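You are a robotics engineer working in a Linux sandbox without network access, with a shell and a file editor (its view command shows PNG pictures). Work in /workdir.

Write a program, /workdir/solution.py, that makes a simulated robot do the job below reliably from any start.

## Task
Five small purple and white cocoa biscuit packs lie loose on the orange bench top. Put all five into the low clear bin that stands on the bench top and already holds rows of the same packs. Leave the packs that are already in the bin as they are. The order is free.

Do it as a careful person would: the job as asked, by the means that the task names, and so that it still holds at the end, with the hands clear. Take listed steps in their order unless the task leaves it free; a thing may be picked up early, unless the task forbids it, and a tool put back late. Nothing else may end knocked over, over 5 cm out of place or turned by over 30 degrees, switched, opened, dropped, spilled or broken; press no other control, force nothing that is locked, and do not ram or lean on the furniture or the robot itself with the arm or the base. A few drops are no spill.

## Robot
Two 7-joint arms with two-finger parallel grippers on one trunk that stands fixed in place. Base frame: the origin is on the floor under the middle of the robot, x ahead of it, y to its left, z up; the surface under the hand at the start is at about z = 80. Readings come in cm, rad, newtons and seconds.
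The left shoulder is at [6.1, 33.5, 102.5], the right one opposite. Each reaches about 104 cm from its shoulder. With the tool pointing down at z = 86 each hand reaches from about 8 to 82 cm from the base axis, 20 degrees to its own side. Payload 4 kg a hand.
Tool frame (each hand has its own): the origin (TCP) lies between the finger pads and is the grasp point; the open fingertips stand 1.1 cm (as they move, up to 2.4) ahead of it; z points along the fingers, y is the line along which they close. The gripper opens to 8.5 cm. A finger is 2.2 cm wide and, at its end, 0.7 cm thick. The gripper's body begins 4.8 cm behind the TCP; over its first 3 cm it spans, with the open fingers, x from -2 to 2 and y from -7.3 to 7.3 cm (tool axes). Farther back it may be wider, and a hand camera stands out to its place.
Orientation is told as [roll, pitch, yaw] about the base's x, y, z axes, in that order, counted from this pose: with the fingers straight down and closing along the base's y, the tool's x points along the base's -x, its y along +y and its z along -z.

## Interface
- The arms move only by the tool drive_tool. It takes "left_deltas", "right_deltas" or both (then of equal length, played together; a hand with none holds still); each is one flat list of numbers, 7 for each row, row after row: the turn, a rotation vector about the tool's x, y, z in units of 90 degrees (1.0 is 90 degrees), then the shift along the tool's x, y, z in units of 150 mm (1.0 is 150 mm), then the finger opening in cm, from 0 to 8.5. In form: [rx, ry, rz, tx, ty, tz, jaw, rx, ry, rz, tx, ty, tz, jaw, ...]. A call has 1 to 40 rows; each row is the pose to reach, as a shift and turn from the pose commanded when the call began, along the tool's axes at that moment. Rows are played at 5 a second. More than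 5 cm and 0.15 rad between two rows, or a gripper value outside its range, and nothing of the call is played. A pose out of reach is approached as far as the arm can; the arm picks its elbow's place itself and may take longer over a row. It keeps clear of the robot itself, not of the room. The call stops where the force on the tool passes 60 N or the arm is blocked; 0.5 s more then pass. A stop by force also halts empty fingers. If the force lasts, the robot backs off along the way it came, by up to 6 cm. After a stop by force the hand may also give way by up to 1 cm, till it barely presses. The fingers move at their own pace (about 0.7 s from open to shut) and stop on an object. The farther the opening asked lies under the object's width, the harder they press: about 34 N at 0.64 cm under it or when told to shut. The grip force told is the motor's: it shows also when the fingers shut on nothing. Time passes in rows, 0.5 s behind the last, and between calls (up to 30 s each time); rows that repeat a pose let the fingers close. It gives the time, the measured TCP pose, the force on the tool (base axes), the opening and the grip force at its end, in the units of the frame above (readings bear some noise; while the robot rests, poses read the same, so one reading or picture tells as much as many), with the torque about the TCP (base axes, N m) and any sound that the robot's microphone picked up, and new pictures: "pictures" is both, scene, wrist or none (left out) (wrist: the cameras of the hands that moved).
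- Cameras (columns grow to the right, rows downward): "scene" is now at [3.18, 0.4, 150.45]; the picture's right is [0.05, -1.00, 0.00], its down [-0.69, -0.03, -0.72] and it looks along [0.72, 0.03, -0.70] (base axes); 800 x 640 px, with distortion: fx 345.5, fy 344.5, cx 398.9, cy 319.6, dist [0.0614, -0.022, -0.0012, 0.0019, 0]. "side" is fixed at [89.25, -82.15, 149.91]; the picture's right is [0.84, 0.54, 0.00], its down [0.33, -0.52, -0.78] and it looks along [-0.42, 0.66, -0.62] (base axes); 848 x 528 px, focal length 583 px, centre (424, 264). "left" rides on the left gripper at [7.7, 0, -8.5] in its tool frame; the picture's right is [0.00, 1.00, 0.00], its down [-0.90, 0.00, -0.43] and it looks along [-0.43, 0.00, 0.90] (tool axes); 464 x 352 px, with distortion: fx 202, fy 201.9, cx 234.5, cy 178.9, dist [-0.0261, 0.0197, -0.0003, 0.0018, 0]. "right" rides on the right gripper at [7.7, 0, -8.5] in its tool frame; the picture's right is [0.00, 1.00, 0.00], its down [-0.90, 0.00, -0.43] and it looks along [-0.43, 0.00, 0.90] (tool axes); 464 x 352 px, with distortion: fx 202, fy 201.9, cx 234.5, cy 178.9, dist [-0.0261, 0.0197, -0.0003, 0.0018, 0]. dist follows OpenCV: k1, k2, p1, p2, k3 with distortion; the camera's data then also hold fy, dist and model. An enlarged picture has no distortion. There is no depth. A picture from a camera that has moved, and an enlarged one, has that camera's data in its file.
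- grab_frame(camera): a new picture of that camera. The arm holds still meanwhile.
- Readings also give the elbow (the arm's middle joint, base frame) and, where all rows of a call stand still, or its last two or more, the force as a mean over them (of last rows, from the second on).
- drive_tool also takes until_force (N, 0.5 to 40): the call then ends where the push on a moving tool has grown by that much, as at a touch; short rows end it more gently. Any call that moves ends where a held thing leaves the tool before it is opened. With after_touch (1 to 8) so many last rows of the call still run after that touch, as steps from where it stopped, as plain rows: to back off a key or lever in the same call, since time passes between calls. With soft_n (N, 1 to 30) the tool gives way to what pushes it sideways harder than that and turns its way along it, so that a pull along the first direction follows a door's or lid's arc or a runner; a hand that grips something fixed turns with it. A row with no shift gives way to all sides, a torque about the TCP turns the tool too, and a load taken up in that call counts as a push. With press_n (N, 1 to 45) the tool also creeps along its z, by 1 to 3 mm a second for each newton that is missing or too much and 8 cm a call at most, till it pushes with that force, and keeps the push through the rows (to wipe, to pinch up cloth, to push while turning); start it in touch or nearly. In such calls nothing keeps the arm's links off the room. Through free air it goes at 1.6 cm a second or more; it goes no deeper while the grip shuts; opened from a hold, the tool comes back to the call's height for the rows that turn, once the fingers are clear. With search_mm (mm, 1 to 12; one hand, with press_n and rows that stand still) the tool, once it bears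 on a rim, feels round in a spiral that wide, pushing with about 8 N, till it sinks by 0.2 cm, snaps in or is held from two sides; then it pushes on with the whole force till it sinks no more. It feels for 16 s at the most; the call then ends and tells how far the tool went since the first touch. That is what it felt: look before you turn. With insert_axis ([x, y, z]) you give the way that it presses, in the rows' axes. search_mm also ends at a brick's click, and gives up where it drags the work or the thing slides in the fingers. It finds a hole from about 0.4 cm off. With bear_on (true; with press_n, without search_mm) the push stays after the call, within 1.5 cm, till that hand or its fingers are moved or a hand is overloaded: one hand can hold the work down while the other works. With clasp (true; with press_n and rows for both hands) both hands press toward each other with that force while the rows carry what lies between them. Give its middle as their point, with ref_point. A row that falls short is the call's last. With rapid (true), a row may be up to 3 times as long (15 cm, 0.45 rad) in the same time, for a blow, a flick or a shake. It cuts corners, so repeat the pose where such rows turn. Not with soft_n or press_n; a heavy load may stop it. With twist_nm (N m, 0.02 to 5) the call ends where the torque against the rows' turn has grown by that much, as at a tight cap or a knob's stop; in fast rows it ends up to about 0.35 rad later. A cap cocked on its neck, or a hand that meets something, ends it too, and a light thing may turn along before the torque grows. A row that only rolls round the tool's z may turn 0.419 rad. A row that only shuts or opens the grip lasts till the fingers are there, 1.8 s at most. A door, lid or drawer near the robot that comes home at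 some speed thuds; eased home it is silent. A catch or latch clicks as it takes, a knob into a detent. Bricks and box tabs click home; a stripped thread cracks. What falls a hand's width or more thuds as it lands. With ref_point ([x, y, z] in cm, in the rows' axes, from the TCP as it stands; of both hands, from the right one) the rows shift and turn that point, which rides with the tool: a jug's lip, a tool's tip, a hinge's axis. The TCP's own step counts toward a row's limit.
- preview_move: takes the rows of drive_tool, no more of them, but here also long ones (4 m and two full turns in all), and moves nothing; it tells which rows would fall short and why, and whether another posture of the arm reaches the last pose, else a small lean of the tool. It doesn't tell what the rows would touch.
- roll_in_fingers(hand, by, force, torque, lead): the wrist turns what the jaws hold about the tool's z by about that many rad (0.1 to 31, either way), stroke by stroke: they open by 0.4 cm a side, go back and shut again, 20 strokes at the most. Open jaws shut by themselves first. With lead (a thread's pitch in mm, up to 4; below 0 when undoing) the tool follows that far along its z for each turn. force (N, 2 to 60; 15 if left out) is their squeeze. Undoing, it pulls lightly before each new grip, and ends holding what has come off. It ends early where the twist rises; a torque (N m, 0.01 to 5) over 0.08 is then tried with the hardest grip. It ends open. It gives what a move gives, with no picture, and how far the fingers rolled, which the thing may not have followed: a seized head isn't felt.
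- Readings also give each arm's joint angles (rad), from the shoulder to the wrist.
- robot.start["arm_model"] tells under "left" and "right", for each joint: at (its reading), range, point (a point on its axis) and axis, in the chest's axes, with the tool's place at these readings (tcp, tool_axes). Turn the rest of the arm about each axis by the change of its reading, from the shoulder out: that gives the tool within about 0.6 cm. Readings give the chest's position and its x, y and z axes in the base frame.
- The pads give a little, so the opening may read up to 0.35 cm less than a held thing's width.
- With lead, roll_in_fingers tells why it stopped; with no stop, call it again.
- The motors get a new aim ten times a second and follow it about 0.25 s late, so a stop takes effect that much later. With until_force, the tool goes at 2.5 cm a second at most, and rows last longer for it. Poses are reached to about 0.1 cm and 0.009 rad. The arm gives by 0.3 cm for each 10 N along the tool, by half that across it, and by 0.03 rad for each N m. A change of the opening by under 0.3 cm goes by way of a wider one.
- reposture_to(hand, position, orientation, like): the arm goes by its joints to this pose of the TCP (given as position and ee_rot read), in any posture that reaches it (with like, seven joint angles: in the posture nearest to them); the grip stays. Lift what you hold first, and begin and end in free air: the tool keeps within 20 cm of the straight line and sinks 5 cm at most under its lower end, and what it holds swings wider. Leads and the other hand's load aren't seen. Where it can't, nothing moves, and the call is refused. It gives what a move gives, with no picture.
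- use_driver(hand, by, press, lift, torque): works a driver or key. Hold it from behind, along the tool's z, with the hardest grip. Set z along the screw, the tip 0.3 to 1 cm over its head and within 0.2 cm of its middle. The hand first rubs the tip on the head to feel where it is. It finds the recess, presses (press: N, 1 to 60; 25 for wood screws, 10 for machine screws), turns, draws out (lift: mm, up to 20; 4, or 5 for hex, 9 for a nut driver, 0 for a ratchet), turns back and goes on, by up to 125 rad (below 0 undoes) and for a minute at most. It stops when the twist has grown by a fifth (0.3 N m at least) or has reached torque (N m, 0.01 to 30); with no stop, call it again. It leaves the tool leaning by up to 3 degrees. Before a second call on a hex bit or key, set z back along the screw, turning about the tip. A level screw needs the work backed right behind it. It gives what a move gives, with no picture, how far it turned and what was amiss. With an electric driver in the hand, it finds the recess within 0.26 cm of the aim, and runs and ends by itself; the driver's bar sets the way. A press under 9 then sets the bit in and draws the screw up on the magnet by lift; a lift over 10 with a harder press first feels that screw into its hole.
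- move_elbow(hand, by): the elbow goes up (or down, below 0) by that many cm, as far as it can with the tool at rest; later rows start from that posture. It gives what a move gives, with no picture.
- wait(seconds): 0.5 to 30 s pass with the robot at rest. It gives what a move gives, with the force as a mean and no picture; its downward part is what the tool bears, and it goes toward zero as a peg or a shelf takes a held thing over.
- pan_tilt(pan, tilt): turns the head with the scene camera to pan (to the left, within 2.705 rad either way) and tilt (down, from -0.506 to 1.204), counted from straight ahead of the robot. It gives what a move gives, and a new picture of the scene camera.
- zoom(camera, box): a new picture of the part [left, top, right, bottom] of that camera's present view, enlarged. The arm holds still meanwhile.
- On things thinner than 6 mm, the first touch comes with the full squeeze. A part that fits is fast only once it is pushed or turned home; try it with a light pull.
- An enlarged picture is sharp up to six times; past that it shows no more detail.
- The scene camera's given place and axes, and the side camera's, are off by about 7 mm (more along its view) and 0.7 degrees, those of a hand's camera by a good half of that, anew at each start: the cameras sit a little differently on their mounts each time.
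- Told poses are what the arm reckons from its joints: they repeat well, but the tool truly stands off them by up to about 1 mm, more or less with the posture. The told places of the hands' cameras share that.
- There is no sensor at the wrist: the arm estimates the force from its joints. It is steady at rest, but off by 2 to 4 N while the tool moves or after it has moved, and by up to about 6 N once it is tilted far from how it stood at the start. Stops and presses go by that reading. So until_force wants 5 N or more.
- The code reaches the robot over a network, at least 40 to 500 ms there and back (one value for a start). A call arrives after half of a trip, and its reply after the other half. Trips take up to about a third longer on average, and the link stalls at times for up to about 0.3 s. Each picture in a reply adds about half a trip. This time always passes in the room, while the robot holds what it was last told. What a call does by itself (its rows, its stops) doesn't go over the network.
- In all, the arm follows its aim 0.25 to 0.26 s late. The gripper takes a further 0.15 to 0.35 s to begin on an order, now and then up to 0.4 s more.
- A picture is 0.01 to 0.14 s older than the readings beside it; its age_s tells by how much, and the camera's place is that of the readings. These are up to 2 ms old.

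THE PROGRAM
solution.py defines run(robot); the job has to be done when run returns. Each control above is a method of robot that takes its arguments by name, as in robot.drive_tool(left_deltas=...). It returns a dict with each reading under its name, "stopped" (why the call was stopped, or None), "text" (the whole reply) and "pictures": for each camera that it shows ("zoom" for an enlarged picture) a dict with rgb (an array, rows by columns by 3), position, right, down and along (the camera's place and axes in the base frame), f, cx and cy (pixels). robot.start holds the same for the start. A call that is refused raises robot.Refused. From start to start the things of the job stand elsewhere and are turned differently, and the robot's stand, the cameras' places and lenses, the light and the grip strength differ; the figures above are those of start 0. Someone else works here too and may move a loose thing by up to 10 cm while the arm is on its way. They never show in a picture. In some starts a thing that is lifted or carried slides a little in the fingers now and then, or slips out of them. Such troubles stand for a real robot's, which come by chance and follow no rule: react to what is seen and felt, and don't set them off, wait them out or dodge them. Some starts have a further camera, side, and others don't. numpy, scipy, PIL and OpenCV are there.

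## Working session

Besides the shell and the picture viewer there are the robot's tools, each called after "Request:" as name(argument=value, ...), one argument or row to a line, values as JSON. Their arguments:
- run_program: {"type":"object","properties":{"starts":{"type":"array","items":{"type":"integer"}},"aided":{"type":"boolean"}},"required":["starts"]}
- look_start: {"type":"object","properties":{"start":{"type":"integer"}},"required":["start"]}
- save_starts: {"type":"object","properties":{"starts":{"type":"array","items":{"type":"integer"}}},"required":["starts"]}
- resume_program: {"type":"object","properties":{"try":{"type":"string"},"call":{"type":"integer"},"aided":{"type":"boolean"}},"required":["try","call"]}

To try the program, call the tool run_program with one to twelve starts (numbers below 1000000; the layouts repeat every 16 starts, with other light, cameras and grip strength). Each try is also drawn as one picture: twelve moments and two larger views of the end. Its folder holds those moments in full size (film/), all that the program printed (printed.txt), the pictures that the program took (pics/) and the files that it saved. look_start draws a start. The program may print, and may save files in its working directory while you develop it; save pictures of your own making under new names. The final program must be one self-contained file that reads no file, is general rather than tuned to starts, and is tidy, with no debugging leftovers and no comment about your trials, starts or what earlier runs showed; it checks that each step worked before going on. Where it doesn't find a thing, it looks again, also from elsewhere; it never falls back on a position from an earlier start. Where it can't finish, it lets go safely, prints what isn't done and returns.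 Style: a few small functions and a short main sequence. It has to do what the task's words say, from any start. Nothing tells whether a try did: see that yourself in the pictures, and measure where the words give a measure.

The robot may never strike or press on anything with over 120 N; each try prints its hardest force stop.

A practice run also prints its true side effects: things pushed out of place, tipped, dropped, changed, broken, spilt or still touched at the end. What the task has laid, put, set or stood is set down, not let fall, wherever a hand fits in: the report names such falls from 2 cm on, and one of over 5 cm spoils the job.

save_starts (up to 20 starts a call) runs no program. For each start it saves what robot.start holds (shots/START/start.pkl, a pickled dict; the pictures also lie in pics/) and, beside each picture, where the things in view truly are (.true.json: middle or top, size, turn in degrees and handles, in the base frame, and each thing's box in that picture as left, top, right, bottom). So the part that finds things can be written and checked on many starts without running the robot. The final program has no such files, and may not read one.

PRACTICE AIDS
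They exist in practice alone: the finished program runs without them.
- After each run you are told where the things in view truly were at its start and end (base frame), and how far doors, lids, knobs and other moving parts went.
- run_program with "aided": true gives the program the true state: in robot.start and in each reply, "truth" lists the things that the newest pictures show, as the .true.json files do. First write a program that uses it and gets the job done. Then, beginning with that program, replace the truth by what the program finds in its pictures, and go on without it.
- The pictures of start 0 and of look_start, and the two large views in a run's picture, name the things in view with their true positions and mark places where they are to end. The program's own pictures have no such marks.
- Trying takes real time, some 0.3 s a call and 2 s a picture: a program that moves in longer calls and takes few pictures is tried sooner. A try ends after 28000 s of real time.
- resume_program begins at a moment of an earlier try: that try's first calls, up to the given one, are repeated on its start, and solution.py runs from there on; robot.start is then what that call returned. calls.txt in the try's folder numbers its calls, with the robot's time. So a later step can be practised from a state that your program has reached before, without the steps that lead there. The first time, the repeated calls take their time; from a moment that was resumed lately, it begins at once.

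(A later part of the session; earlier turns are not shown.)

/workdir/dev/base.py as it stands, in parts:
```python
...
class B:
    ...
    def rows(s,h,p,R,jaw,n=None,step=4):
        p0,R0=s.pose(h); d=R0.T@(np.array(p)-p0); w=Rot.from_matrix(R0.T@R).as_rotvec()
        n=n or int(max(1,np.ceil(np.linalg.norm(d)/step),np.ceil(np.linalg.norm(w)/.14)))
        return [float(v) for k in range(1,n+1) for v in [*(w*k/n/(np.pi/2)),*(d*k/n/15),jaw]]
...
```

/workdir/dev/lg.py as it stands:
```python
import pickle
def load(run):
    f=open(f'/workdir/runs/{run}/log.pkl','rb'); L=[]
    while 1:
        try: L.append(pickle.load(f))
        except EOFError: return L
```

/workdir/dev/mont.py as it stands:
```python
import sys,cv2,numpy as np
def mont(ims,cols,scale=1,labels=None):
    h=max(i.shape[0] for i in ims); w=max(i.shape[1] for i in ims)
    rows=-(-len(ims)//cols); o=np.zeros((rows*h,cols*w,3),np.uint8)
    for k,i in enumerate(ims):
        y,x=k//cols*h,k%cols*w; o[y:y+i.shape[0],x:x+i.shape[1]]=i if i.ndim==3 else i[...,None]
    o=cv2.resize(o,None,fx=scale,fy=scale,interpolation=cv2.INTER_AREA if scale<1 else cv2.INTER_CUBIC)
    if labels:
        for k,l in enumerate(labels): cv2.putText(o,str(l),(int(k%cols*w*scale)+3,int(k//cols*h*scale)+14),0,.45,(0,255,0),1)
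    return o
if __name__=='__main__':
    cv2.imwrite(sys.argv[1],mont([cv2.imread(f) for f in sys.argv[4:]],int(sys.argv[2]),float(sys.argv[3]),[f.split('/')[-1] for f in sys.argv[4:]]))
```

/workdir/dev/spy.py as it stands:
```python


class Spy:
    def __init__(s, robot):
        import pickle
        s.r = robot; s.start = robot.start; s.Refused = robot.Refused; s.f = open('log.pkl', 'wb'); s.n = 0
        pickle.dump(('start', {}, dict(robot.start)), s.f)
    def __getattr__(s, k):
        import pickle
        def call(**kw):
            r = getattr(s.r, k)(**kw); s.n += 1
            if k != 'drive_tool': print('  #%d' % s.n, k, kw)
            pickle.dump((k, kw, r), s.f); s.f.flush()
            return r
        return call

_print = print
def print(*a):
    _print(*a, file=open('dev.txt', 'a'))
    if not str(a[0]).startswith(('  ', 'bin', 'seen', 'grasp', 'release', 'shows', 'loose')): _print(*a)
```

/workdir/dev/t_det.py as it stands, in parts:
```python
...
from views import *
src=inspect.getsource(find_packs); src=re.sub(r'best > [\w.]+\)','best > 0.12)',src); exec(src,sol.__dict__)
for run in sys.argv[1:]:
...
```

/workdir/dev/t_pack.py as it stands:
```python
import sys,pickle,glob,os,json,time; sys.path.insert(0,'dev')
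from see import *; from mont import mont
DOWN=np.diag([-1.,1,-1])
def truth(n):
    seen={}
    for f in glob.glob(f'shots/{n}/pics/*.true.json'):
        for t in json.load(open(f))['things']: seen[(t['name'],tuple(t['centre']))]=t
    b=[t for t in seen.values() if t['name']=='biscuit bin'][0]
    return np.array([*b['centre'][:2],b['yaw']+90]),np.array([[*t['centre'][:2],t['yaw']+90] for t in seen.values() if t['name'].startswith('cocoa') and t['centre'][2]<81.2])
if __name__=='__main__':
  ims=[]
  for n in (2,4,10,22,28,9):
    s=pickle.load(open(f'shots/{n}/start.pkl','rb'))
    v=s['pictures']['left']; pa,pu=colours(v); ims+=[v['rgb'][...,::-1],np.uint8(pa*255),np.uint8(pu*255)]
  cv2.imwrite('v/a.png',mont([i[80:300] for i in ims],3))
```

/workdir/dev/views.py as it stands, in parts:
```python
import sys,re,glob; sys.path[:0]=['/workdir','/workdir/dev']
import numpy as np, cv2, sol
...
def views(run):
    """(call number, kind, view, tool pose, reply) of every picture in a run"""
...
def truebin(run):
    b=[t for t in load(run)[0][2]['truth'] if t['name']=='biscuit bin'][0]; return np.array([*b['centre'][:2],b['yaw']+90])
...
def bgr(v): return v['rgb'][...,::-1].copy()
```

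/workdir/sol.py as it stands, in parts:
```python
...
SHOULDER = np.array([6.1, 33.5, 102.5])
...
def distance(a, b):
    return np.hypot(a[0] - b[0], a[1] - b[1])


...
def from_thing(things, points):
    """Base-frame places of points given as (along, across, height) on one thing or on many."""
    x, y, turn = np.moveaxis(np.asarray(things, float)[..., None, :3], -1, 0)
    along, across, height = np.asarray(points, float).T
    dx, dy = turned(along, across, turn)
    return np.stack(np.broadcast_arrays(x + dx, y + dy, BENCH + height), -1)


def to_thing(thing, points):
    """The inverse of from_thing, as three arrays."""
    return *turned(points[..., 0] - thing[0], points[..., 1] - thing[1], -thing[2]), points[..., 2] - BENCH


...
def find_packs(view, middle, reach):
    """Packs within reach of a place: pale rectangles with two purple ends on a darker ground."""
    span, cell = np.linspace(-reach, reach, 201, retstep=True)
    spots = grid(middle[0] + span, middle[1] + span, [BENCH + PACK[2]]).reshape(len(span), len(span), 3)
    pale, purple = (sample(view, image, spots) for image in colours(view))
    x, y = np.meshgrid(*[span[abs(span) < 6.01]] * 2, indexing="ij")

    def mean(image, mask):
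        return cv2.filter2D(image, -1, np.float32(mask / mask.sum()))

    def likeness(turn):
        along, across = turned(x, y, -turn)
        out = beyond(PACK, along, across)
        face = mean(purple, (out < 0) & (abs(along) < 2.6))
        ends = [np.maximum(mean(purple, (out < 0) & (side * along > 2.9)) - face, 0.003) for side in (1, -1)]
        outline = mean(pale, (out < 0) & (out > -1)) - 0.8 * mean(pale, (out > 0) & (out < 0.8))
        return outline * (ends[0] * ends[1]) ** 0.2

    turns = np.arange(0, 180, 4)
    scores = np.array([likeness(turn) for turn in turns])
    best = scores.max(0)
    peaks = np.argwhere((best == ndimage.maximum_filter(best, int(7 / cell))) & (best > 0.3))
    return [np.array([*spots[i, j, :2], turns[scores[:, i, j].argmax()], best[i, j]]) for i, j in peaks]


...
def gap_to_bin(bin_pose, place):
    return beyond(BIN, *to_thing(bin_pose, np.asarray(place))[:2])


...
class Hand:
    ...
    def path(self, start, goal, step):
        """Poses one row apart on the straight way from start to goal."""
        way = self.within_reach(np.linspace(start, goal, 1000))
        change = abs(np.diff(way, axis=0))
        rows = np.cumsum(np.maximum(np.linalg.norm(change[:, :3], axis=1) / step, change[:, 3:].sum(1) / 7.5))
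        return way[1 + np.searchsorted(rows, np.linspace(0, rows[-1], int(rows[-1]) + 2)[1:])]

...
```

View /workdir/v/a.png

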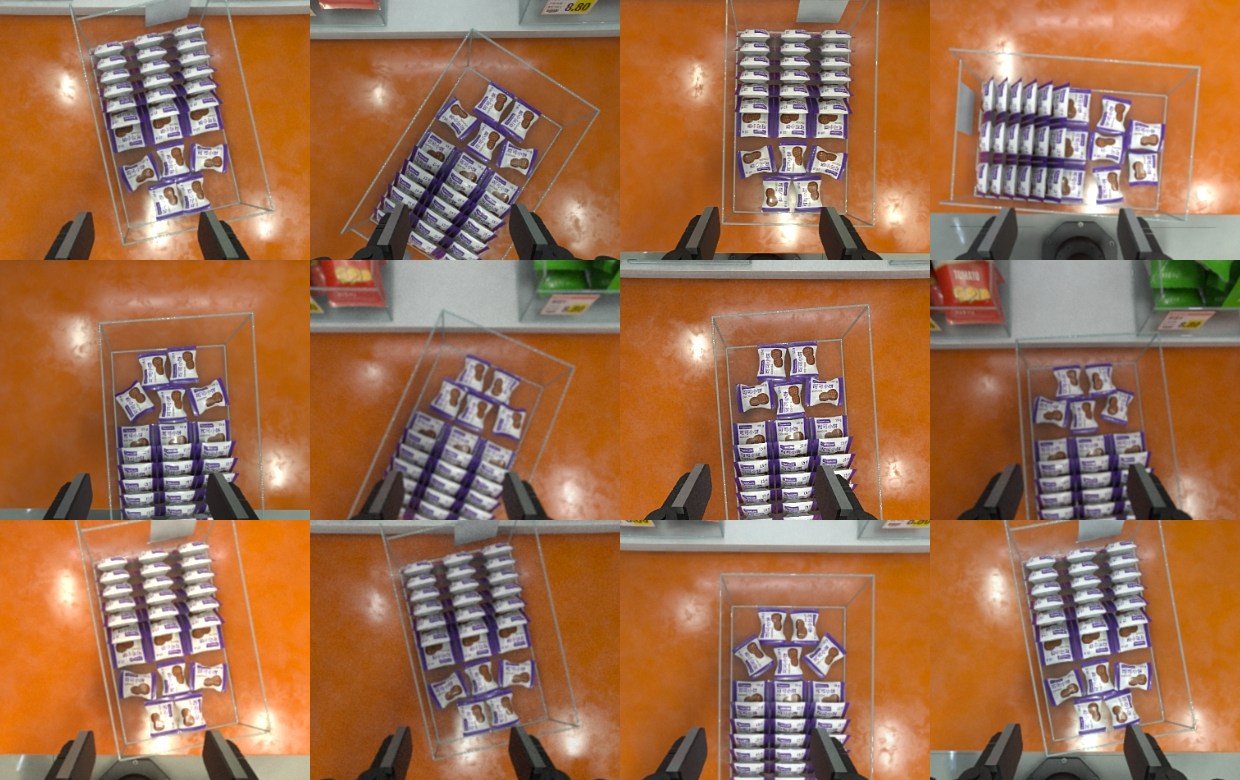

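```bash
cd /workdir && cat > dev/t_inbin.py <<'E'
import sys; sys.path.insert(0,'/workdir/dev')
from views import *
import inspect
src=inspect.getsource(sol.find_packs).replace('best > 0.3','best > 0.1').replace('int(7 / cell)','int(6 / cell)'); exec(src)
np.set_printoptions(linewidth=200,suppress=True)
for run in sys.argv[1:]:
    run=run.split('/')[-1]; b=truebin(run); i,k,v,p,r=list(views(run))[-1]
    T=np.array([[*t['centre'][:2],t.get('yaw',0)+90] for t in r['truth'] if t['name'].startswith('cocoa') and to_thing(b,np.array(t['centre']))[0]>4])
    F=[f for f in find_packs(v,from_thing(b,[(11,0,0)])[0],15) if gap_to_bin(b,f)<0 and to_thing(b,f)[0]>3]
    good=[];bad=[]
    for f in F:
        d=np.linalg.norm(T[:,:2]-f[:2],axis=1); (good if d.min()<1.5 else bad).append((round(float(f[3]),2),round(float(d.min()),1)))
    print(run,len(T),sorted(good),'BAD',bad)
E
python3 dev/t_inbin.py runs/011_*
```

```text
011_start13 5 [(0.2, 0.2), (0.26, 0.4), (0.31, 0.3), (0.37, 0.3)] BAD []
011_start16 5 [(0.22, 0.2), (0.31, 0.4), (0.35, 0.2), (0.36, 0.2), (0.4, 0.2)] BAD []
011_start17 5 [(0.24, 0.4), (0.25, 0.3), (0.27, 0.6), (0.35, 0.2), (0.36, 0.5)] BAD []
011_start18 5 [(0.21, 0.2), (0.23, 0.0), (0.27, 0.2), (0.31, 0.1), (0.35, 0.2)] BAD []
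011_start19 5 [(0.22, 0.2), (0.26, 0.4), (0.28, 0.1), (0.36, 0.3), (0.38, 0.2)] BAD []
011_start20 5 [(0.25, 0.3), (0.29, 0.3), (0.31, 0.2), (0.32, 0.2), (0.34, 0.3)] BAD []
011_start21 5 [(0.2, 0.5), (0.31, 0.2), (0.34, 0.7), (0.35, 0.5), (0.35, 0.7)] BAD []
011_start22 5 [(0.25, 0.4), (0.26, 0.5), (0.3, 0.2), (0.3, 0.5), (0.36, 0.3)] BAD [(0.16, 5.1)]
011_start25 5 [(0.22, 0.1), (0.23, 0.6), (0.3, 0.5), (0.31, 0.4), (0.37, 0.2)] BAD []
011_start29 5 [(0.21, 0.2), (0.25, 0.4), (0.32, 0.0), (0.35, 0.4)] BAD [(0.2, 2.0)]
011_start31 5 [(0.23, 0.1), (0.28, 0.1), (0.3, 0.1), (0.3, 0.3), (0.37, 0.1)] BAD []
011_start41 5 [(0.21, 0.4), (0.28, 0.5), (0.29, 0.7), (0.34, 0.3)] BAD []
```

```bash
cd /workdir && cat > dev/drop.py <<'E'


# practice harness: opens the fingers by itself at chosen moments, to exercise the recovery
_Spy = Spy
class Spy(_Spy):
    PLAN = PLAN_HERE
    def __init__(s, robot):
        super().__init__(robot)
        b = [t for t in robot.start['truth'] if t['name'] == 'biscuit bin'][0]['centre']
        s.plan = min(s.PLAN.items(), key=lambda kv: distance(kv[0], b))[1]; s.grips = -1; s.held = False
    def drive_tool(s, **kw):
        go = _Spy.__getattr__(s, 'drive_tool')
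        key = [k for k in kw if k.endswith('deltas')][0]; rows = np.array(kw[key]).reshape(-1, 7); jaw = rows[-1, 6]
        if jaw < 4.5 and not s.held: s.grips += 1; s.moves = -1
        s.held = jaw < 4.5
        if s.held and abs(rows[:, :6]).max() > 0:
            s.moves += 1
            f = s.plan.get((s.grips, s.moves))
            if f is not None:
                n = max(1, int(round(f * len(rows)))); rows = rows[:n].copy(); rows[-3:, 6] = 6.5
                r = go(**{key: rows.ravel().tolist()})
                _print('TEST DROP', s.grips, s.moves, r[key.split('_')[0] + '_position'])
                r = go(**{key: [0] * 6 + [jaw]})
                return dict(r, stopped='the held thing left the tool (test)')
        return go(**kw)
E
cat > dev/mkdrop.sh <<'E'
#!/bin/sh
cd /workdir; cat sol.py dev/spy.py > solution.py; sed "s/PLAN_HERE/$1/" dev/drop.py >> solution.py; python3 -c "import solution"
E
chmod +x dev/mkdrop.sh
# moves while held: 0 lift, 1 carry, 2 (null) above, 3 descent, 4 feel
dev/mkdrop.sh "{(63.1,-8.8):{(0,1):0.3,(2,0):1.0,(4,1):0.4,(6,1):0.5}, (57,1.4):{(1,1):1.0}, (70.1,-6.5):{(0,1):0.6,(2,1):0.7,(4,1):0.7}, (71,-1):{(0,1):0.7,(2,1):0.8,(3,3):0.5}}"
```

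```text
(no output)
```

Request:
run_program(
  starts=[0,3,1,15],
  aided=true,
)

```text
start 0: the program ran to its end; ended at 403 s after 210 calls; force stops 0; side effects: none; picture: runs/012_start0/film.png
truly, at the start (base frame, cm): cocoa biscuit pack middle [70.1, -37.9, 81.0], turned -66.0 degrees; biscuit bin middle [63.1, -8.8, 85.7], turned -123.0 degrees; cocoa biscuit pack middle [70.0, 20.0, 81.0], turned -90.0 degrees; cocoa biscuit pack middle [61.0, 30.0, 81.0], turned -90.0 degrees; cocoa biscuit pack middle [45.3, 37.5, 81.0], turned -49.0 degrees; cocoa biscuit pack middle [54.3, -44.1, 81.0], turned 43.0 degrees; cocoa biscuit pack middle [47.1, -7.7, 82.7], turned 147.0 degrees; cocoa biscuit pack middle [49.3, -9.1, 82.7], turned 147.0 degrees; cocoa biscuit pack middle [44.8, -6.2, 82.7], turned 147.0 degrees; cocoa biscuit pack middle [51.6, -10.6, 82.7], turned 147.0 degrees; cocoa biscuit pack middle [53.9, -12.1, 82.6], turned 147.0 degrees; cocoa biscuit pack middle [56.4, -13.7, 82.3], turned 147.0 degrees; cocoa biscuit pack middle [51.3, -1.2, 82.7], turned 147.0 degrees; cocoa biscuit pack middle [53.5, -2.7, 82.7], turned 147.0 degrees; cocoa biscuit pack middle [49.1, 0.3, 82.7], turned 147.0 degrees; cocoa biscuit pack middle [55.8, -4.1, 82.7], turned 147.0 degrees
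truly, at the end (base frame, cm): cocoa biscuit pack middle [73.2, -6.3, 81.5]; biscuit bin middle [63.1, -8.8, 85.7], turned -123.0 degrees; cocoa biscuit pack middle [66.9, -17.9, 81.6]; cocoa biscuit pack middle [69.9, -12.4, 81.4]; cocoa biscuit pack middle [73.5, -19.4, 81.4]; cocoa biscuit pack middle [77.8, -12.6, 81.4]
truly, parts that move: left bench drawer slides from 0 (shut) to 380 (open) mm: 0 at the start, 0 to 0 on the way, 0 at the end; scan key slides from 0 (shut) to 2 (open) mm: -0 at the start, -0 to -0 on the way, -0 at the end; right bench drawer slides from 0 (shut) to 380 (open) mm: 0 at the start, 0 to 0 on the way, 0 at the end
offset left [0.376, 0.031, 0.047]
offset right [-0.056, -0.3, -0.161]
TEST DROP 0 1 [65.95, 16.27, 96.88]
Looking again: the left hand did not arrive (the held thing left the tool (test))
TEST DROP 2 0 [69.92, 20.08, 97.0]
Looking again: the pack did not come along
TEST DROP 4 1 [71.95, -26.15, 97.14]
Looking again: the right hand did not arrive (the held thing left the tool (test))
TEST DROP 6 1 [68.75, -0.03, 97.02]
Looking again: the left hand did not arrive (the held thing left the tool (test))
5 of 5 packs were laid in the bin.

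start 3: the program ran to its end; ended at 230 s after 138 calls; force stops 0; side effects: cocoa was dropped, not set down; cocoa biscuit pack was let fall 14 cm into its place; picture: runs/012_start3/film.png
truly, at the start (base frame, cm): cocoa biscuit pack middle [73.8, -48.0, 81.0], turned -179.0 degrees; biscuit bin middle [57.0, 1.4, 85.7], turned -86.0 degrees; cocoa biscuit pack middle [75.0, 20.0, 81.0], turned -90.0 degrees; cocoa biscuit pack middle [66.0, 30.0, 81.0], turned -90.0 degrees; cocoa biscuit pack middle [52.1, 21.2, 81.0], turned -53.0 degrees; cocoa biscuit pack middle [67.2, -29.6, 81.0], turned -46.0 degrees; cocoa biscuit pack middle [39.9, 8.1, 82.7], turned -176.0 degrees; cocoa biscuit pack middle [42.5, 8.3, 82.7], turned -176.0 degrees; cocoa biscuit pack middle [45.2, 8.4, 82.7], turned -176.0 degrees; cocoa biscuit pack middle [47.8, 8.7, 82.7], turned -176.0 degrees; cocoa biscuit pack middle [40.3, 0.4, 82.7], turned -176.0 degrees; cocoa biscuit pack middle [43.0, 0.5, 82.7], turned -176.0 degrees; cocoa biscuit pack middle [50.6, 8.8, 82.6], turned -176.0 degrees; cocoa biscuit pack middle [45.6, 0.7, 82.7], turned -176.0 degrees; cocoa biscuit pack middle [48.3, 0.9, 82.7], turned -176.0 degrees; cocoa biscuit pack middle [53.5, 8.9, 82.3], turned -176.0 degrees
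truly, at the end (base frame, cm): cocoa biscuit pack middle [72.3, -3.3, 81.3]; biscuit bin middle [57.0, 1.4, 85.7], turned -87.0 degrees; cocoa biscuit pack middle [64.8, -5.3, 81.4]; cocoa biscuit pack middle [64.5, 2.0, 81.5]; cocoa biscuit pack middle [72.2, -1.0, 82.8]; cocoa biscuit pack middle [71.1, 5.7, 81.4]
truly, parts that move: right bench drawer slides from 0 (shut) to 380 (open) mm: 0 at the start, 0 to 0 on the way, 0 at the end; scan key slides from 0 (shut) to 2 (open) mm: -0 at the start, -0 to -0 on the way, -0 at the end; left bench drawer slides from 0 (shut) to 380 (open) mm: 0 at the start, 0 to 0 on the way, 0 at the end
offset left [-0.034, 0.088, 1.115]
offset right [-0.386, -0.09, -0.583]
TEST DROP 1 1 [71.4, -1.16, 97.12]
Looking again: the pack was lost on the way
4 of 5 packs were laid in the bin.

start 1: the program ran to its end; ended at 374 s after 198 calls; force stops 0; side effects: none; picture: runs/012_start1/film.png
truly, at the start (base frame, cm): cocoa biscuit pack middle [70.1, -42.0, 81.0], turned -94.0 degrees; biscuit bin middle [70.1, -6.5, 85.7], turned 89.0 degrees; cocoa biscuit pack middle [75.0, 15.0, 81.0], turned -90.0 degrees; cocoa biscuit pack middle [66.0, 25.0, 81.0], turned -90.0 degrees; cocoa biscuit pack middle [50.0, 30.0, 81.0], turned 115.0 degrees; cocoa biscuit pack middle [77.6, -54.1, 81.0], turned -98.0 degrees
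truly, at the end (base frame, cm): cocoa biscuit pack middle [62.7, -13.8, 81.5]; biscuit bin middle [70.1, -6.5, 85.7], turned 89.0 degrees; cocoa biscuit pack middle [61.3, -6.2, 81.4]; cocoa biscuit pack middle [55.6, -3.2, 81.7]; cocoa biscuit pack middle [55.4, -9.7, 81.4]; cocoa biscuit pack middle [61.7, 0.6, 81.5]
truly, parts that move: left bench drawer slides from 0 (shut) to 380 (open) mm: 0 at the start, 0 to 0 on the way, 0 at the end; scan key slides from 0 (shut) to 2 (open) mm: -0 at the start, -0 to -0 on the way, -0 at the end; right bench drawer slides from 0 (shut) to 380 (open) mm: 0 at the start, 0 to 0 on the way, 0 at the end
offset left [-0.209, -0.09, 0.299]
offset right [0.345, 0.06, -0.234]
TEST DROP 0 1 [63.57, 5.02, 96.89]
Looking again: the left hand did not arrive (the held thing left the tool (test))
Looking again: the pack is no longer there
TEST DROP 2 1 [54.84, 0.91, 96.93]
Looking again: the left hand did not arrive (the held thing left the tool (test))
TEST DROP 4 1 [63.55, -21.41, 97.03]
Looking again: the right hand did not arrive (the held thing left the tool (test))
5 of 5 packs were laid in the bin.

start 15: the program ran to its end; ended at 315 s after 161 calls; force stops 0; side effects: cocoa was dropped, not set down; cocoa was dropped, not set down; cocoa biscuit pack was let fall 9 cm into its place; cocoa biscuit pack was let fall 13 cm into its place; picture: runs/012_start15/film.png
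truly, at the start (base frame, cm): cocoa biscuit pack middle [62.9, -22.1, 81.0], turned -96.0 degrees; biscuit bin middle [71.0, -1.0, 85.7], turned -90.0 degrees; cocoa biscuit pack middle [80.0, 25.0, 81.0], turned -90.0 degrees; cocoa biscuit pack middle [71.0, 35.0, 81.0], turned -90.0 degrees; cocoa biscuit pack middle [57.3, 27.1, 81.0], turned 53.0 degrees; cocoa biscuit pack middle [81.6, -46.2, 81.0], turned -174.0 degrees; cocoa biscuit pack middle [54.3, -8.8, 82.7], turned 180.0 degrees; cocoa biscuit pack middle [56.9, -8.8, 82.7], turned 180.0 degrees; cocoa biscuit pack middle [59.6, -8.8, 82.7], turned 180.0 degrees; cocoa biscuit pack middle [54.3, -1.0, 82.7], turned -180.0 degrees; cocoa biscuit pack middle [62.3, -8.8, 82.7], turned 180.0 degrees; cocoa biscuit pack middle [57.0, -1.0, 82.7], turned -180.0 degrees; cocoa biscuit pack middle [54.3, 6.7, 82.7], turned -180.0 degrees; cocoa biscuit pack middle [59.6, -1.1, 82.7], turned -180.0 degrees; cocoa biscuit pack middle [65.1, -8.8, 82.6], turned 180.0 degrees; cocoa biscuit pack middle [57.0, 6.7, 82.7], turned -180.0 degrees
truly, at the end (base frame, cm): cocoa biscuit pack middle [77.9, -1.3, 83.0]; biscuit bin middle [71.0, -1.0, 85.7], turned -90.0 degrees; cocoa biscuit pack middle [85.4, 2.6, 81.4]; cocoa biscuit pack middle [78.7, -1.8, 81.3]; cocoa biscuit pack middle [77.1, 7.1, 81.8]; cocoa biscuit pack middle [84.5, -4.2, 81.9]
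truly, parts that move: left bench drawer slides from 0 (shut) to 380 (open) mm: 0 at the start, 0 to 0 on the way, 0 at the end; scan key slides from 0 (shut) to 2 (open) mm: -0 at the start, -0 to -0 on the way, -0 at the end; right bench drawer slides from 0 (shut) to 380 (open) mm: 0 at the start, 0 to 0 on the way, 0 at the end
offset left [-0.163, -0.0, -0.077]
offset right [-0.084, 0.03, -0.173]
TEST DROP 0 1 [75.29, 10.19, 96.89]
Looking again: the left hand did not arrive (the held thing left the tool (test))
TEST DROP 2 1 [77.68, 2.62, 97.19]
Looking again: the left hand did not arrive (the held thing left the tool (test))
TEST DROP 3 3 [77.18, -0.82, 92.14]
Looking again: the left hand did not arrive (the held thing left the tool (test))
Looking again: the right hand did not arrive (out of reach)
2 of 5 packs were laid in the bin.
```

```bash
cd /workdir && grep -h "TEST\|Looking\|^loose\|^seen\|^grasp\|grab_frame" runs/012_start1/dev.txt | awk '/grab_frame/{n=$1;next}{print n,$0}' | cut -c1-200 | head -50; cat > dev/t_show.py <<'E'
import sys; sys.path.insert(0,'/workdir/dev')
from views import *
ims=[]
for a in sys.argv[1:]:
    run,ns=a.split(':'); V={x[0]:x[2] for x in views(run)}; V[-1]=V[max(V)]
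    for n in ns.split(','):
        im=cv2.resize(bgr(V[int(n)]),(464,352),interpolation=cv2.INTER_AREA); cv2.putText(im,f'{run} {n}',(5,15),0,.5,(0,255,0)); ims.append(im)
cv2.imwrite('/workdir/v/a.png',mont(ims,3))
E
```

```text
#12 loose [[50.94, 31.32, 24.0, 0.57], [67.28, 26.38, 0.0, 0.62], [76.4, 16.12, 0.0, 0.63], [71.46, -41.2, 176.0, 0.71], [79.06, -53.36, 172.0, 0.63]]
#14 seen [[66.08, 24.88, 0.0, 0.54], [74.93, 14.83, 0.0, 0.67]]
#14 grasp 0.1 [66.0, 24.9, 82.6, 0.0, 5.0, 0.0] 7.4
#17 seen [[66.08, 24.88, 0.0, 0.63], [74.88, 14.88, 0.0, 0.41]]
#19 seen [[65.98, 24.88, 0.0, 0.62], [74.98, 14.88, 0.0, 0.38]]
#22 Looking again: the left hand did not arrive (the held thing left the tool (test))
#22 loose [[50.94, 31.32, 24.0, 0.58], [65.0, 14.6, 0.0, 0.56], [76.4, 16.12, 0.0, 0.63], [71.46, -41.2, 176.0, 0.71], [79.06, -53.36, 172.0, 0.63]]
#35 seen [[75.05, 14.77, 0.0, 0.51]]
#35 grasp 0.1 [74.9, 14.8, 82.6, 0.0, 5.0, 0.0] 7.4
#38 seen [[75.05, 14.87, 0.0, 0.69]]
#40 seen [[75.05, 14.87, 0.0, 0.66]]
#55 seen [[63.8, 13.1, 4.0, 0.51]]
#55 grasp 4.7 [65.2, 13.4, 82.7, 14.0, -20.0, 0.0] 7.4
#58 seen [[63.8, 13.2, 4.0, 0.45]]
#60 seen []
#60 Looking again: the pack is no longer there
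#60 loose [[50.94, 31.32, 24.0, 0.58], [65.0, 14.6, 0.0, 0.56], [71.46, -41.2, 176.0, 0.71], [79.06, -53.36, 172.0, 0.63]]
#68 seen [[50.04, 29.97, 24.0, 0.5]]
#68 grasp 0.1 [49.9, 29.9, 82.6, 24.0, 5.0, 0.0] 7.4
#71 seen [[49.94, 29.87, 24.0, 0.65]]
#73 seen [[50.04, 29.87, 24.0, 0.61]]
#76 Looking again: the left hand did not arrive (the held thing left the tool (test))
#76 loose [[55.5, 13.46, 176.0, 0.61], [65.0, 14.6, 0.0, 0.56], [71.46, -41.2, 176.0, 0.71], [79.06, -53.36, 172.0, 0.63]]
#90 seen [[54.45, 12.11, 176.0, 0.52], [63.75, 13.16, 4.0, 0.6]]
#90 grasp 7.6 [54.5, 12.4, 82.6, -94.0, 15.0, 0.0] 8.2
#93 seen [[54.35, 12.21, 176.0, 0.64]]
#95 seen [[54.25, 12.31, 176.0, 0.61]]
#111 seen [[70.26, -42.25, 176.0, 0.63], [77.76, -54.55, 172.0, 0.45]]
#111 grasp 0.0 [70.3, -42.2, 82.5, -4.0, 0.0, 0.0] 7.4
#114 seen [[70.26, -42.25, 176.0, 0.69]]
#116 seen [[70.16, -42.35, 176.0, 0.6]]
#119 Looking again: the right hand did not arrive (the held thing left the tool (test))
#119 loose [[65.0, 14.6, 0.0, 0.57], [65.76, -25.46, 40.0, 0.53], [79.06, -53.36, 172.0, 0.63]]
#131 seen [[77.71, -54.41, 172.0, 0.57]]
#131 grasp 0.7 [77.5, -54.4, 82.6, -8.0, 10.0, 0.0] 7.4
#134 seen [[77.71, -54.41, 172.0, 0.68]]
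#136 seen [[77.61, -54.41, 172.0, 0.65]]
#151 seen [[64.86, -26.81, 40.0, 0.54]]
#151 grasp 0.3 [64.8, -26.9, 82.6, 40.0, 5.0, 0.0] 7.4
#154 seen [[64.76, -26.91, 40.0, 0.55]]
#156 seen [[64.86, -27.01, 40.0, 0.6]]
#172 seen [[63.95, 12.95, 4.0, 0.52]]
#172 grasp 8.2 [62.4, 13.4, 82.7, -16.0, 30.0, 0.0] 7.4
#175 seen [[63.95, 13.15, 4.0, 0.58]]
#177 seen [[63.85, 13.15, 4.0, 0.61]]
#190 loose []
```

```bash
cd /workdir && grep -h "TEST\|^loose\|^grasp\|grab_frame" runs/012_start0/dev.txt | awk '/grab_frame/{n=$1;next}{print n,$0}' | cut -c1-200 | head -50; grep -B6 -A3 "out of reach" runs/012_start15/dev.txt | cut -c1-200
```

```text
#12 loose [[44.1, 38.16, 40.0, 0.64], [60.06, 30.94, 0.0, 0.6], [69.18, 21.06, 0.0, 0.58], [69.94, -36.48, 24.0, 0.45], [54.36, -43.1, 132.0, 0.7]]
#14 grasp 1.1 [60.8, 30.0, 82.7, 10.0, 20.0, 0.0] 7.4
#22 loose [[44.1, 38.16, 40.0, 0.66], [61.96, 19.92, 168.0, 0.39], [69.18, 21.44, 8.0, 0.49], [69.94, -36.48, 28.0, 0.45], [54.36, -43.1, 132.0, 0.7]]
#35 grasp 1.4 [62.5, 18.7, 82.7, -2.0, 25.0, 0.0] 7.4
#56 grasp 0.1 [69.9, 20.1, 82.7, 4.0, 20.0, 0.0] 7.4
#65 loose [[44.1, 38.16, 40.0, 0.66], [69.18, 20.68, 8.0, 0.47], [69.94, -36.48, 24.0, 0.45], [54.36, -43.1, 132.0, 0.7]]
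#78 grasp 0.5 [45.2, 37.3, 82.7, 40.0, 15.0, 0.0] 7.4
#99 grasp 0.1 [70.0, -37.9, 82.6, 24.0, 5.0, 0.0] 7.4
#107 loose [[69.18, 20.68, 8.0, 0.47], [70.7, -34.2, 140.0, 0.56], [54.36, -43.1, 132.0, 0.7]]
#119 grasp 0.1 [54.3, -43.9, 82.6, -48.0, 5.0, 0.0] 7.4
#140 grasp 0.1 [70.1, 19.3, 82.7, 4.0, 20.0, 0.0] 7.4
#149 loose [[70.7, -34.2, 140.0, 0.56], [70.7, 9.12, 136.0, 0.44]]
#161 grasp 7.0 [71.1, 9.3, 82.7, -64.0, 25.0, 0.0] 7.4
#183 grasp 2.1 [70.8, -35.6, 82.6, -50.0, -10.0, 0.0] 7.4
#202 loose []
  212.4 right [77.8, -0.8, 97.0, 0.4, 21.6, 1.0] 3.04 0.6 [-0.5, 1.4, -1.3] None
  217.3 right [77.7, -0.8, 87.4, 0.2, 19.8, -0.0] 3.04 0.1 [0.6, 1.3, -0.3] None
  220.0 right [77.8, -0.7, 83.8, 0.2, 20.2, 0.1] 3.08 1.9 [0.2, 1.0, 5.4] None
  #115 grab_frame {'camera': 'right'}
  223.0 right [77.8, -0.7, 84.0, 0.2, 20.2, 0.2] 6.48 0.0 [-0.6, 1.5, -0.9] None
  225.0 right [77.6, -0.8, 96.1, 0.7, 21.0, 0.4] 6.48 0.0 [-0.8, 1.4, -1.7] None
Looking again: the right hand did not arrive (out of reach)
  226.2 right [77.7, -0.9, 97.2, 0.7, 21.2, 0.4] 6.48 0.1 [-0.3, 1.2, -0.9] None
  231.5 right [29.8, -55.0, 109.7, -0.0, 0.3, 0.1] 6.48 0.0 [-0.3, 0.9, 0.5] None
  #120 zoom {'camera': 'scene', 'box': [0, 191, 364, 467]}
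```

```bash
cd /workdir && python3 dev/t_show.py 012_start1:55,58,60,90,151 012_start0:35,161 012_start15:-1 012_start3:-1
```

```text
(no output)
```

View /workdir/v/a.png

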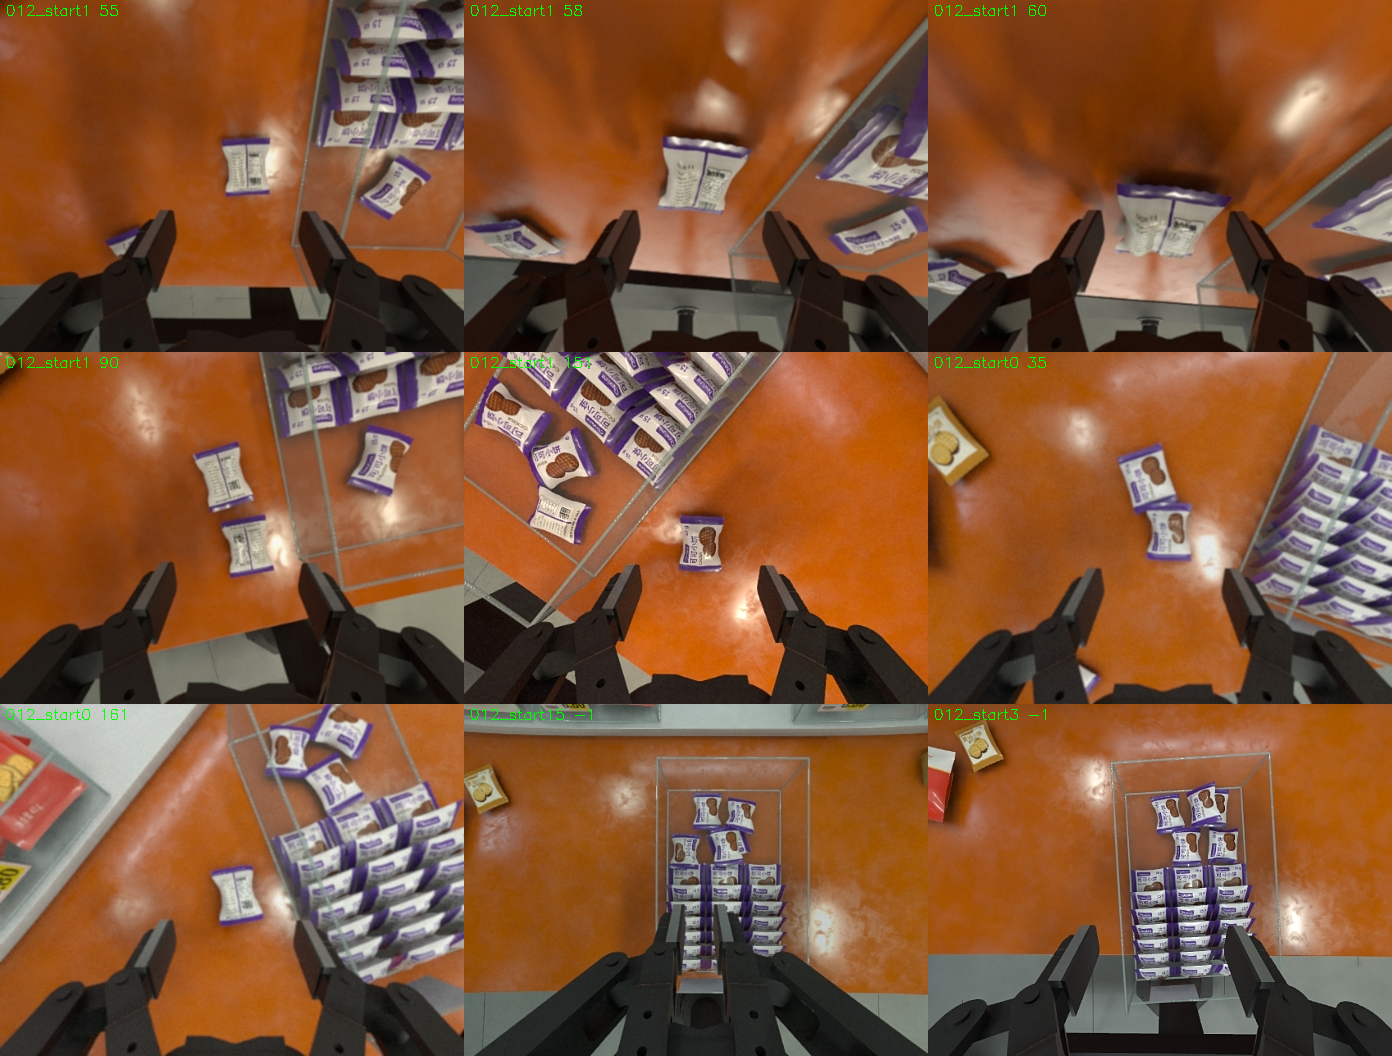

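```bash
cd /workdir && python3 - <<'E'
import sys; sys.path.insert(0,'dev')
from lg import load
L=load('012_start15')
for k,kw,r in L[117:119]: print(k, r['text'][:400].replace('\n',' | '))
E
cat dev/t_plan.py; cp sol.py dev/sol_v3.py
```

```text
drive_tool clock: 225.0 | left_position: [29.79, 54.71, 109.73] | left_ee_rot: [0.0, 0.007, -3.136] | left_wrist_force: [-0.2, -1.4, 0.2] | left_ft_torque: [0.38, -0.14, 0.12] | left_width: 1.84 | left_finger_force: 0.0 | left_joint angles: [0.185, -0.003, 0.946, 1.696, -0.002, 1.442, 0.756] | left_elbow: [6.49, 33.72, 144.6] | right_position: [77.61, -0.84, 96.13] | right_ee_rot: [-0.007, 0.367, -3.129] | right_wrist_force: [-0.
drive_tool clock: 226.2 | left_position: [29.79, 54.71, 109.74] | left_ee_rot: [0.0, 0.007, -3.136] | left_wrist_force: [-0.7, -1.4, -0.1] | left_ft_torque: [0.35, -0.2, 0.13] | left_width: 1.84 | left_finger_force: 0.1 | left_joint angles: [0.185, -0.005, 0.946, 1.696, -0.002, 1.442, 0.756] | left_elbow: [6.49, 33.72, 144.6] | right_position: [77.66, -0.88, 97.16] | right_ee_rot: [-0.007, 0.37, -3.129] | right_wrist_force: [-0.3
import sys,time; sys.path[:0]=['.','dev']
import numpy as np, cv2, sol
from sol import *
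from t_pack import truth
from mont import mont
def mk(name):
    h=Hand.__new__(Hand); h.name=name; h.side=1 if name=='left' else -1; h.shoulder=SHOULDER*[1,h.side,1]; return h
def sim(b,P,verbose=False):
    j=Job.__new__(Job); j.hands=[mk('left'),mk('right')]; j.bin=b; j.loose=list(P); j.stowed=[]; out=[]
    while j.loose:
        try:
            h,p=j.choose(); c,g,jaw=plan_grasp(h,p,b); h.pose=g
            load=(from_thing(p,pack_skin(-1))-g[:3])@tool_axes(g)
            t=time.time(); r,ly=plan_release(h,g,load,jaw-1,b,j.stowed); j.stowed.append(ly)
            cg=clearance(b,g,hand_outline(jaw)); cr=clearance(b,r,hand_outline(jaw-1))
            out.append((jaw,cg,cr,ly[3]))
            if verbose: print('  ',h.name[0],p.round(),'c%.1f'%c,g.round(1),jaw,'clr %.1f'%cg,'->',r[2:].round(1),ly.round(1),'clr %.1f'%cr,'%.1fs'%(time.time()-t))
        except Setback as e:
            print('   FAIL',e,b.round(),np.round(j.loose) if 'remaining' in str(e) else (h.name,g.round()))
            if 'remaining' in str(e): break
    im=np.zeros((200,260,3),np.uint8); f=lambda u,v:np.int32(np.stack([130+np.array(v)*10,196-np.array(u)*10],-1))
    cv2.polylines(im,[f([3.5,19.2,19.2,3.5],[-11.85,-11.85,11.85,11.85])],True,(255,255,255))
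    for k,ly in enumerate(j.stowed):
        q=from_thing(ly,[(3.8,2.9,0),(3.8,-2.9,0),(-3.8,-2.9,0),(-3.8,2.9,0)]); cv2.polylines(im,[f(q[:,0],q[:,1])],True,(0,255,0) if ly[3]<2 else (0,128,255)); cv2.putText(im,str(k),tuple(f(ly[0],ly[1]).tolist()),0,.5,(255,255,255))
    return im,out
if __name__=='__main__':
    ims=[]
    for n in range(16):
        b,P=truth(n); print(n,b); ims.append(sim(b,P,True)[0])
    cv2.imwrite('v/a.png',mont(ims,4,1,list(range(16))))
```

```bash
cd /workdir && cat > dev/t_miss.py <<'E'
import sys; sys.path.insert(0,'/workdir/dev')
from views import *
from scipy.spatial.transform import Rotation as Rot
DOWN=np.diag([-1.,1,-1]); O=[]
for run in sys.argv[1:]:
    run=run.split('/')[-1]; L=load(run)
    for i,(k,kw,r) in enumerate(L):
        if k=='drive_tool':
            key=[x for x in kw if x.endswith('deltas')][0]; h=key.split('_')[0]; d=np.array(kw[key]).reshape(-1,7)[-1]
            R=Rot.from_euler('xyz',last[h+'_ee_rot']).as_matrix()@DOWN; g=last[h+'_position']+R@d[3:6]*15; Rg=R@Rot.from_rotvec(d[:3]*np.pi/2).as_matrix()
            R2=Rot.from_euler('xyz',r[h+'_ee_rot']).as_matrix()@DOWN
            w=np.linalg.norm(g-31*Rg[:,2]-SHOULDER*[1,1 if h=='left' else -1,1])
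            O.append((abs(g-r[h+'_position']).max().round(2),np.degrees(Rot.from_matrix(R2.T@Rg).magnitude()).round(1),run,i,h,g.round().tolist(),w.round(1),r[h+'_joint angles'],np.linalg.norm(r[h+'_wrist_force']).round(1)))
        if 'left_ee_rot' in r: last=r
print(len(O))
for o in sorted(O,reverse=True)[:8]: print(*o)
print()
for o in sorted(O,key=lambda o:-o[1])[:3]: print(*o)
print()
for o in sorted(O,key=lambda o:-o[-1])[:5]: print(*o)
E
python3 dev/t_miss.py runs/011_* runs/012_*
```

```text
1254
0.87 0.6 012_start15 117 right [78.0, -1.0, 97.0] 72.3 [0.463, 1.08, -0.105, 0.41, 0.262, 1.326, -0.504] 2.3
0.7 0.7 012_start3 99 left [71.0, -1.0, 97.0] 72.3 [0.581, 1.07, 0.353, 0.382, -0.227, 1.525, -0.508] 1.4
0.53 0.6 012_start3 96 left [71.0, -1.0, 83.0] 70.1 [0.621, 1.134, 0.356, 0.653, -0.243, 1.225, -0.485] 7.8
0.52 0.2 012_start15 114 right [78.0, -1.0, 83.0] 69.9 [0.456, 1.155, -0.099, 0.634, 0.286, 1.052, -0.581] 5.5
0.43 0.5 012_start0 34 left [62.0, 20.0, 97.0] 52.1 [-0.086, 0.506, -0.487, 1.585, 0.377, 0.784, -0.318] 1.6
0.42 0.3 011_start31 64 left [84.0, -4.0, 97.0] 72.3 [0.478, 1.166, -0.438, 0.367, 0.792, 1.094, -0.705] 2.1
0.4 0.7 012_start1 34 left [76.0, 16.0, 97.0] 72.3 [0.241, 1.077, 0.002, 0.34, 0.019, 1.588, -0.237] 2.0
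0.36 0.7 011_start20 133 left [30.0, 55.0, 110.0] 50.2 [-1.042, 0.059, -0.314, 1.637, 0.014, 1.456, 0.737] 1.3

0.2 0.8 011_start13 13 left [65.0, 35.0, 97.0] 59.2 [-0.068, 0.606, -0.051, 1.285, 0.017, 1.07, 0.03] 1.4
0.03 0.8 011_start17 59 left [56.0, -3.0, 88.0] 70.1 [0.485, 1.084, -0.257, 0.663, 0.077, 1.614, -0.623] 2.8
0.11 0.8 011_start25 13 left [71.0, 30.0, 97.0] 66.9 [-0.072, 0.841, -0.311, 0.857, 0.236, 1.379, -0.157] 1.8

0.53 0.6 012_start3 96 left [71.0, -1.0, 83.0] 70.1 [0.621, 1.134, 0.356, 0.653, -0.243, 1.225, -0.485] 7.8
0.09 0.3 012_start3 133 right [61.0, -15.0, 112.0] 59.2 [0.356, 0.346, -0.075, 1.292, 0.225, 1.11, -0.48] 5.8
0.06 0.6 011_start19 17 right [67.0, -30.0, 87.0] 58.8 [-0.244, 0.838, -0.45, 1.278, 0.253, 0.963, 0.593] 5.6
0.52 0.2 012_start15 114 right [78.0, -1.0, 83.0] 69.9 [0.456, 1.155, -0.099, 0.634, 0.286, 1.052, -0.581] 5.5
0.23 0.6 011_start18 118 right [82.0, -26.0, 97.0] 72.3 [-0.152, 1.166, -0.342, 0.298, -0.18, 1.47, 1.274] 5.2
```

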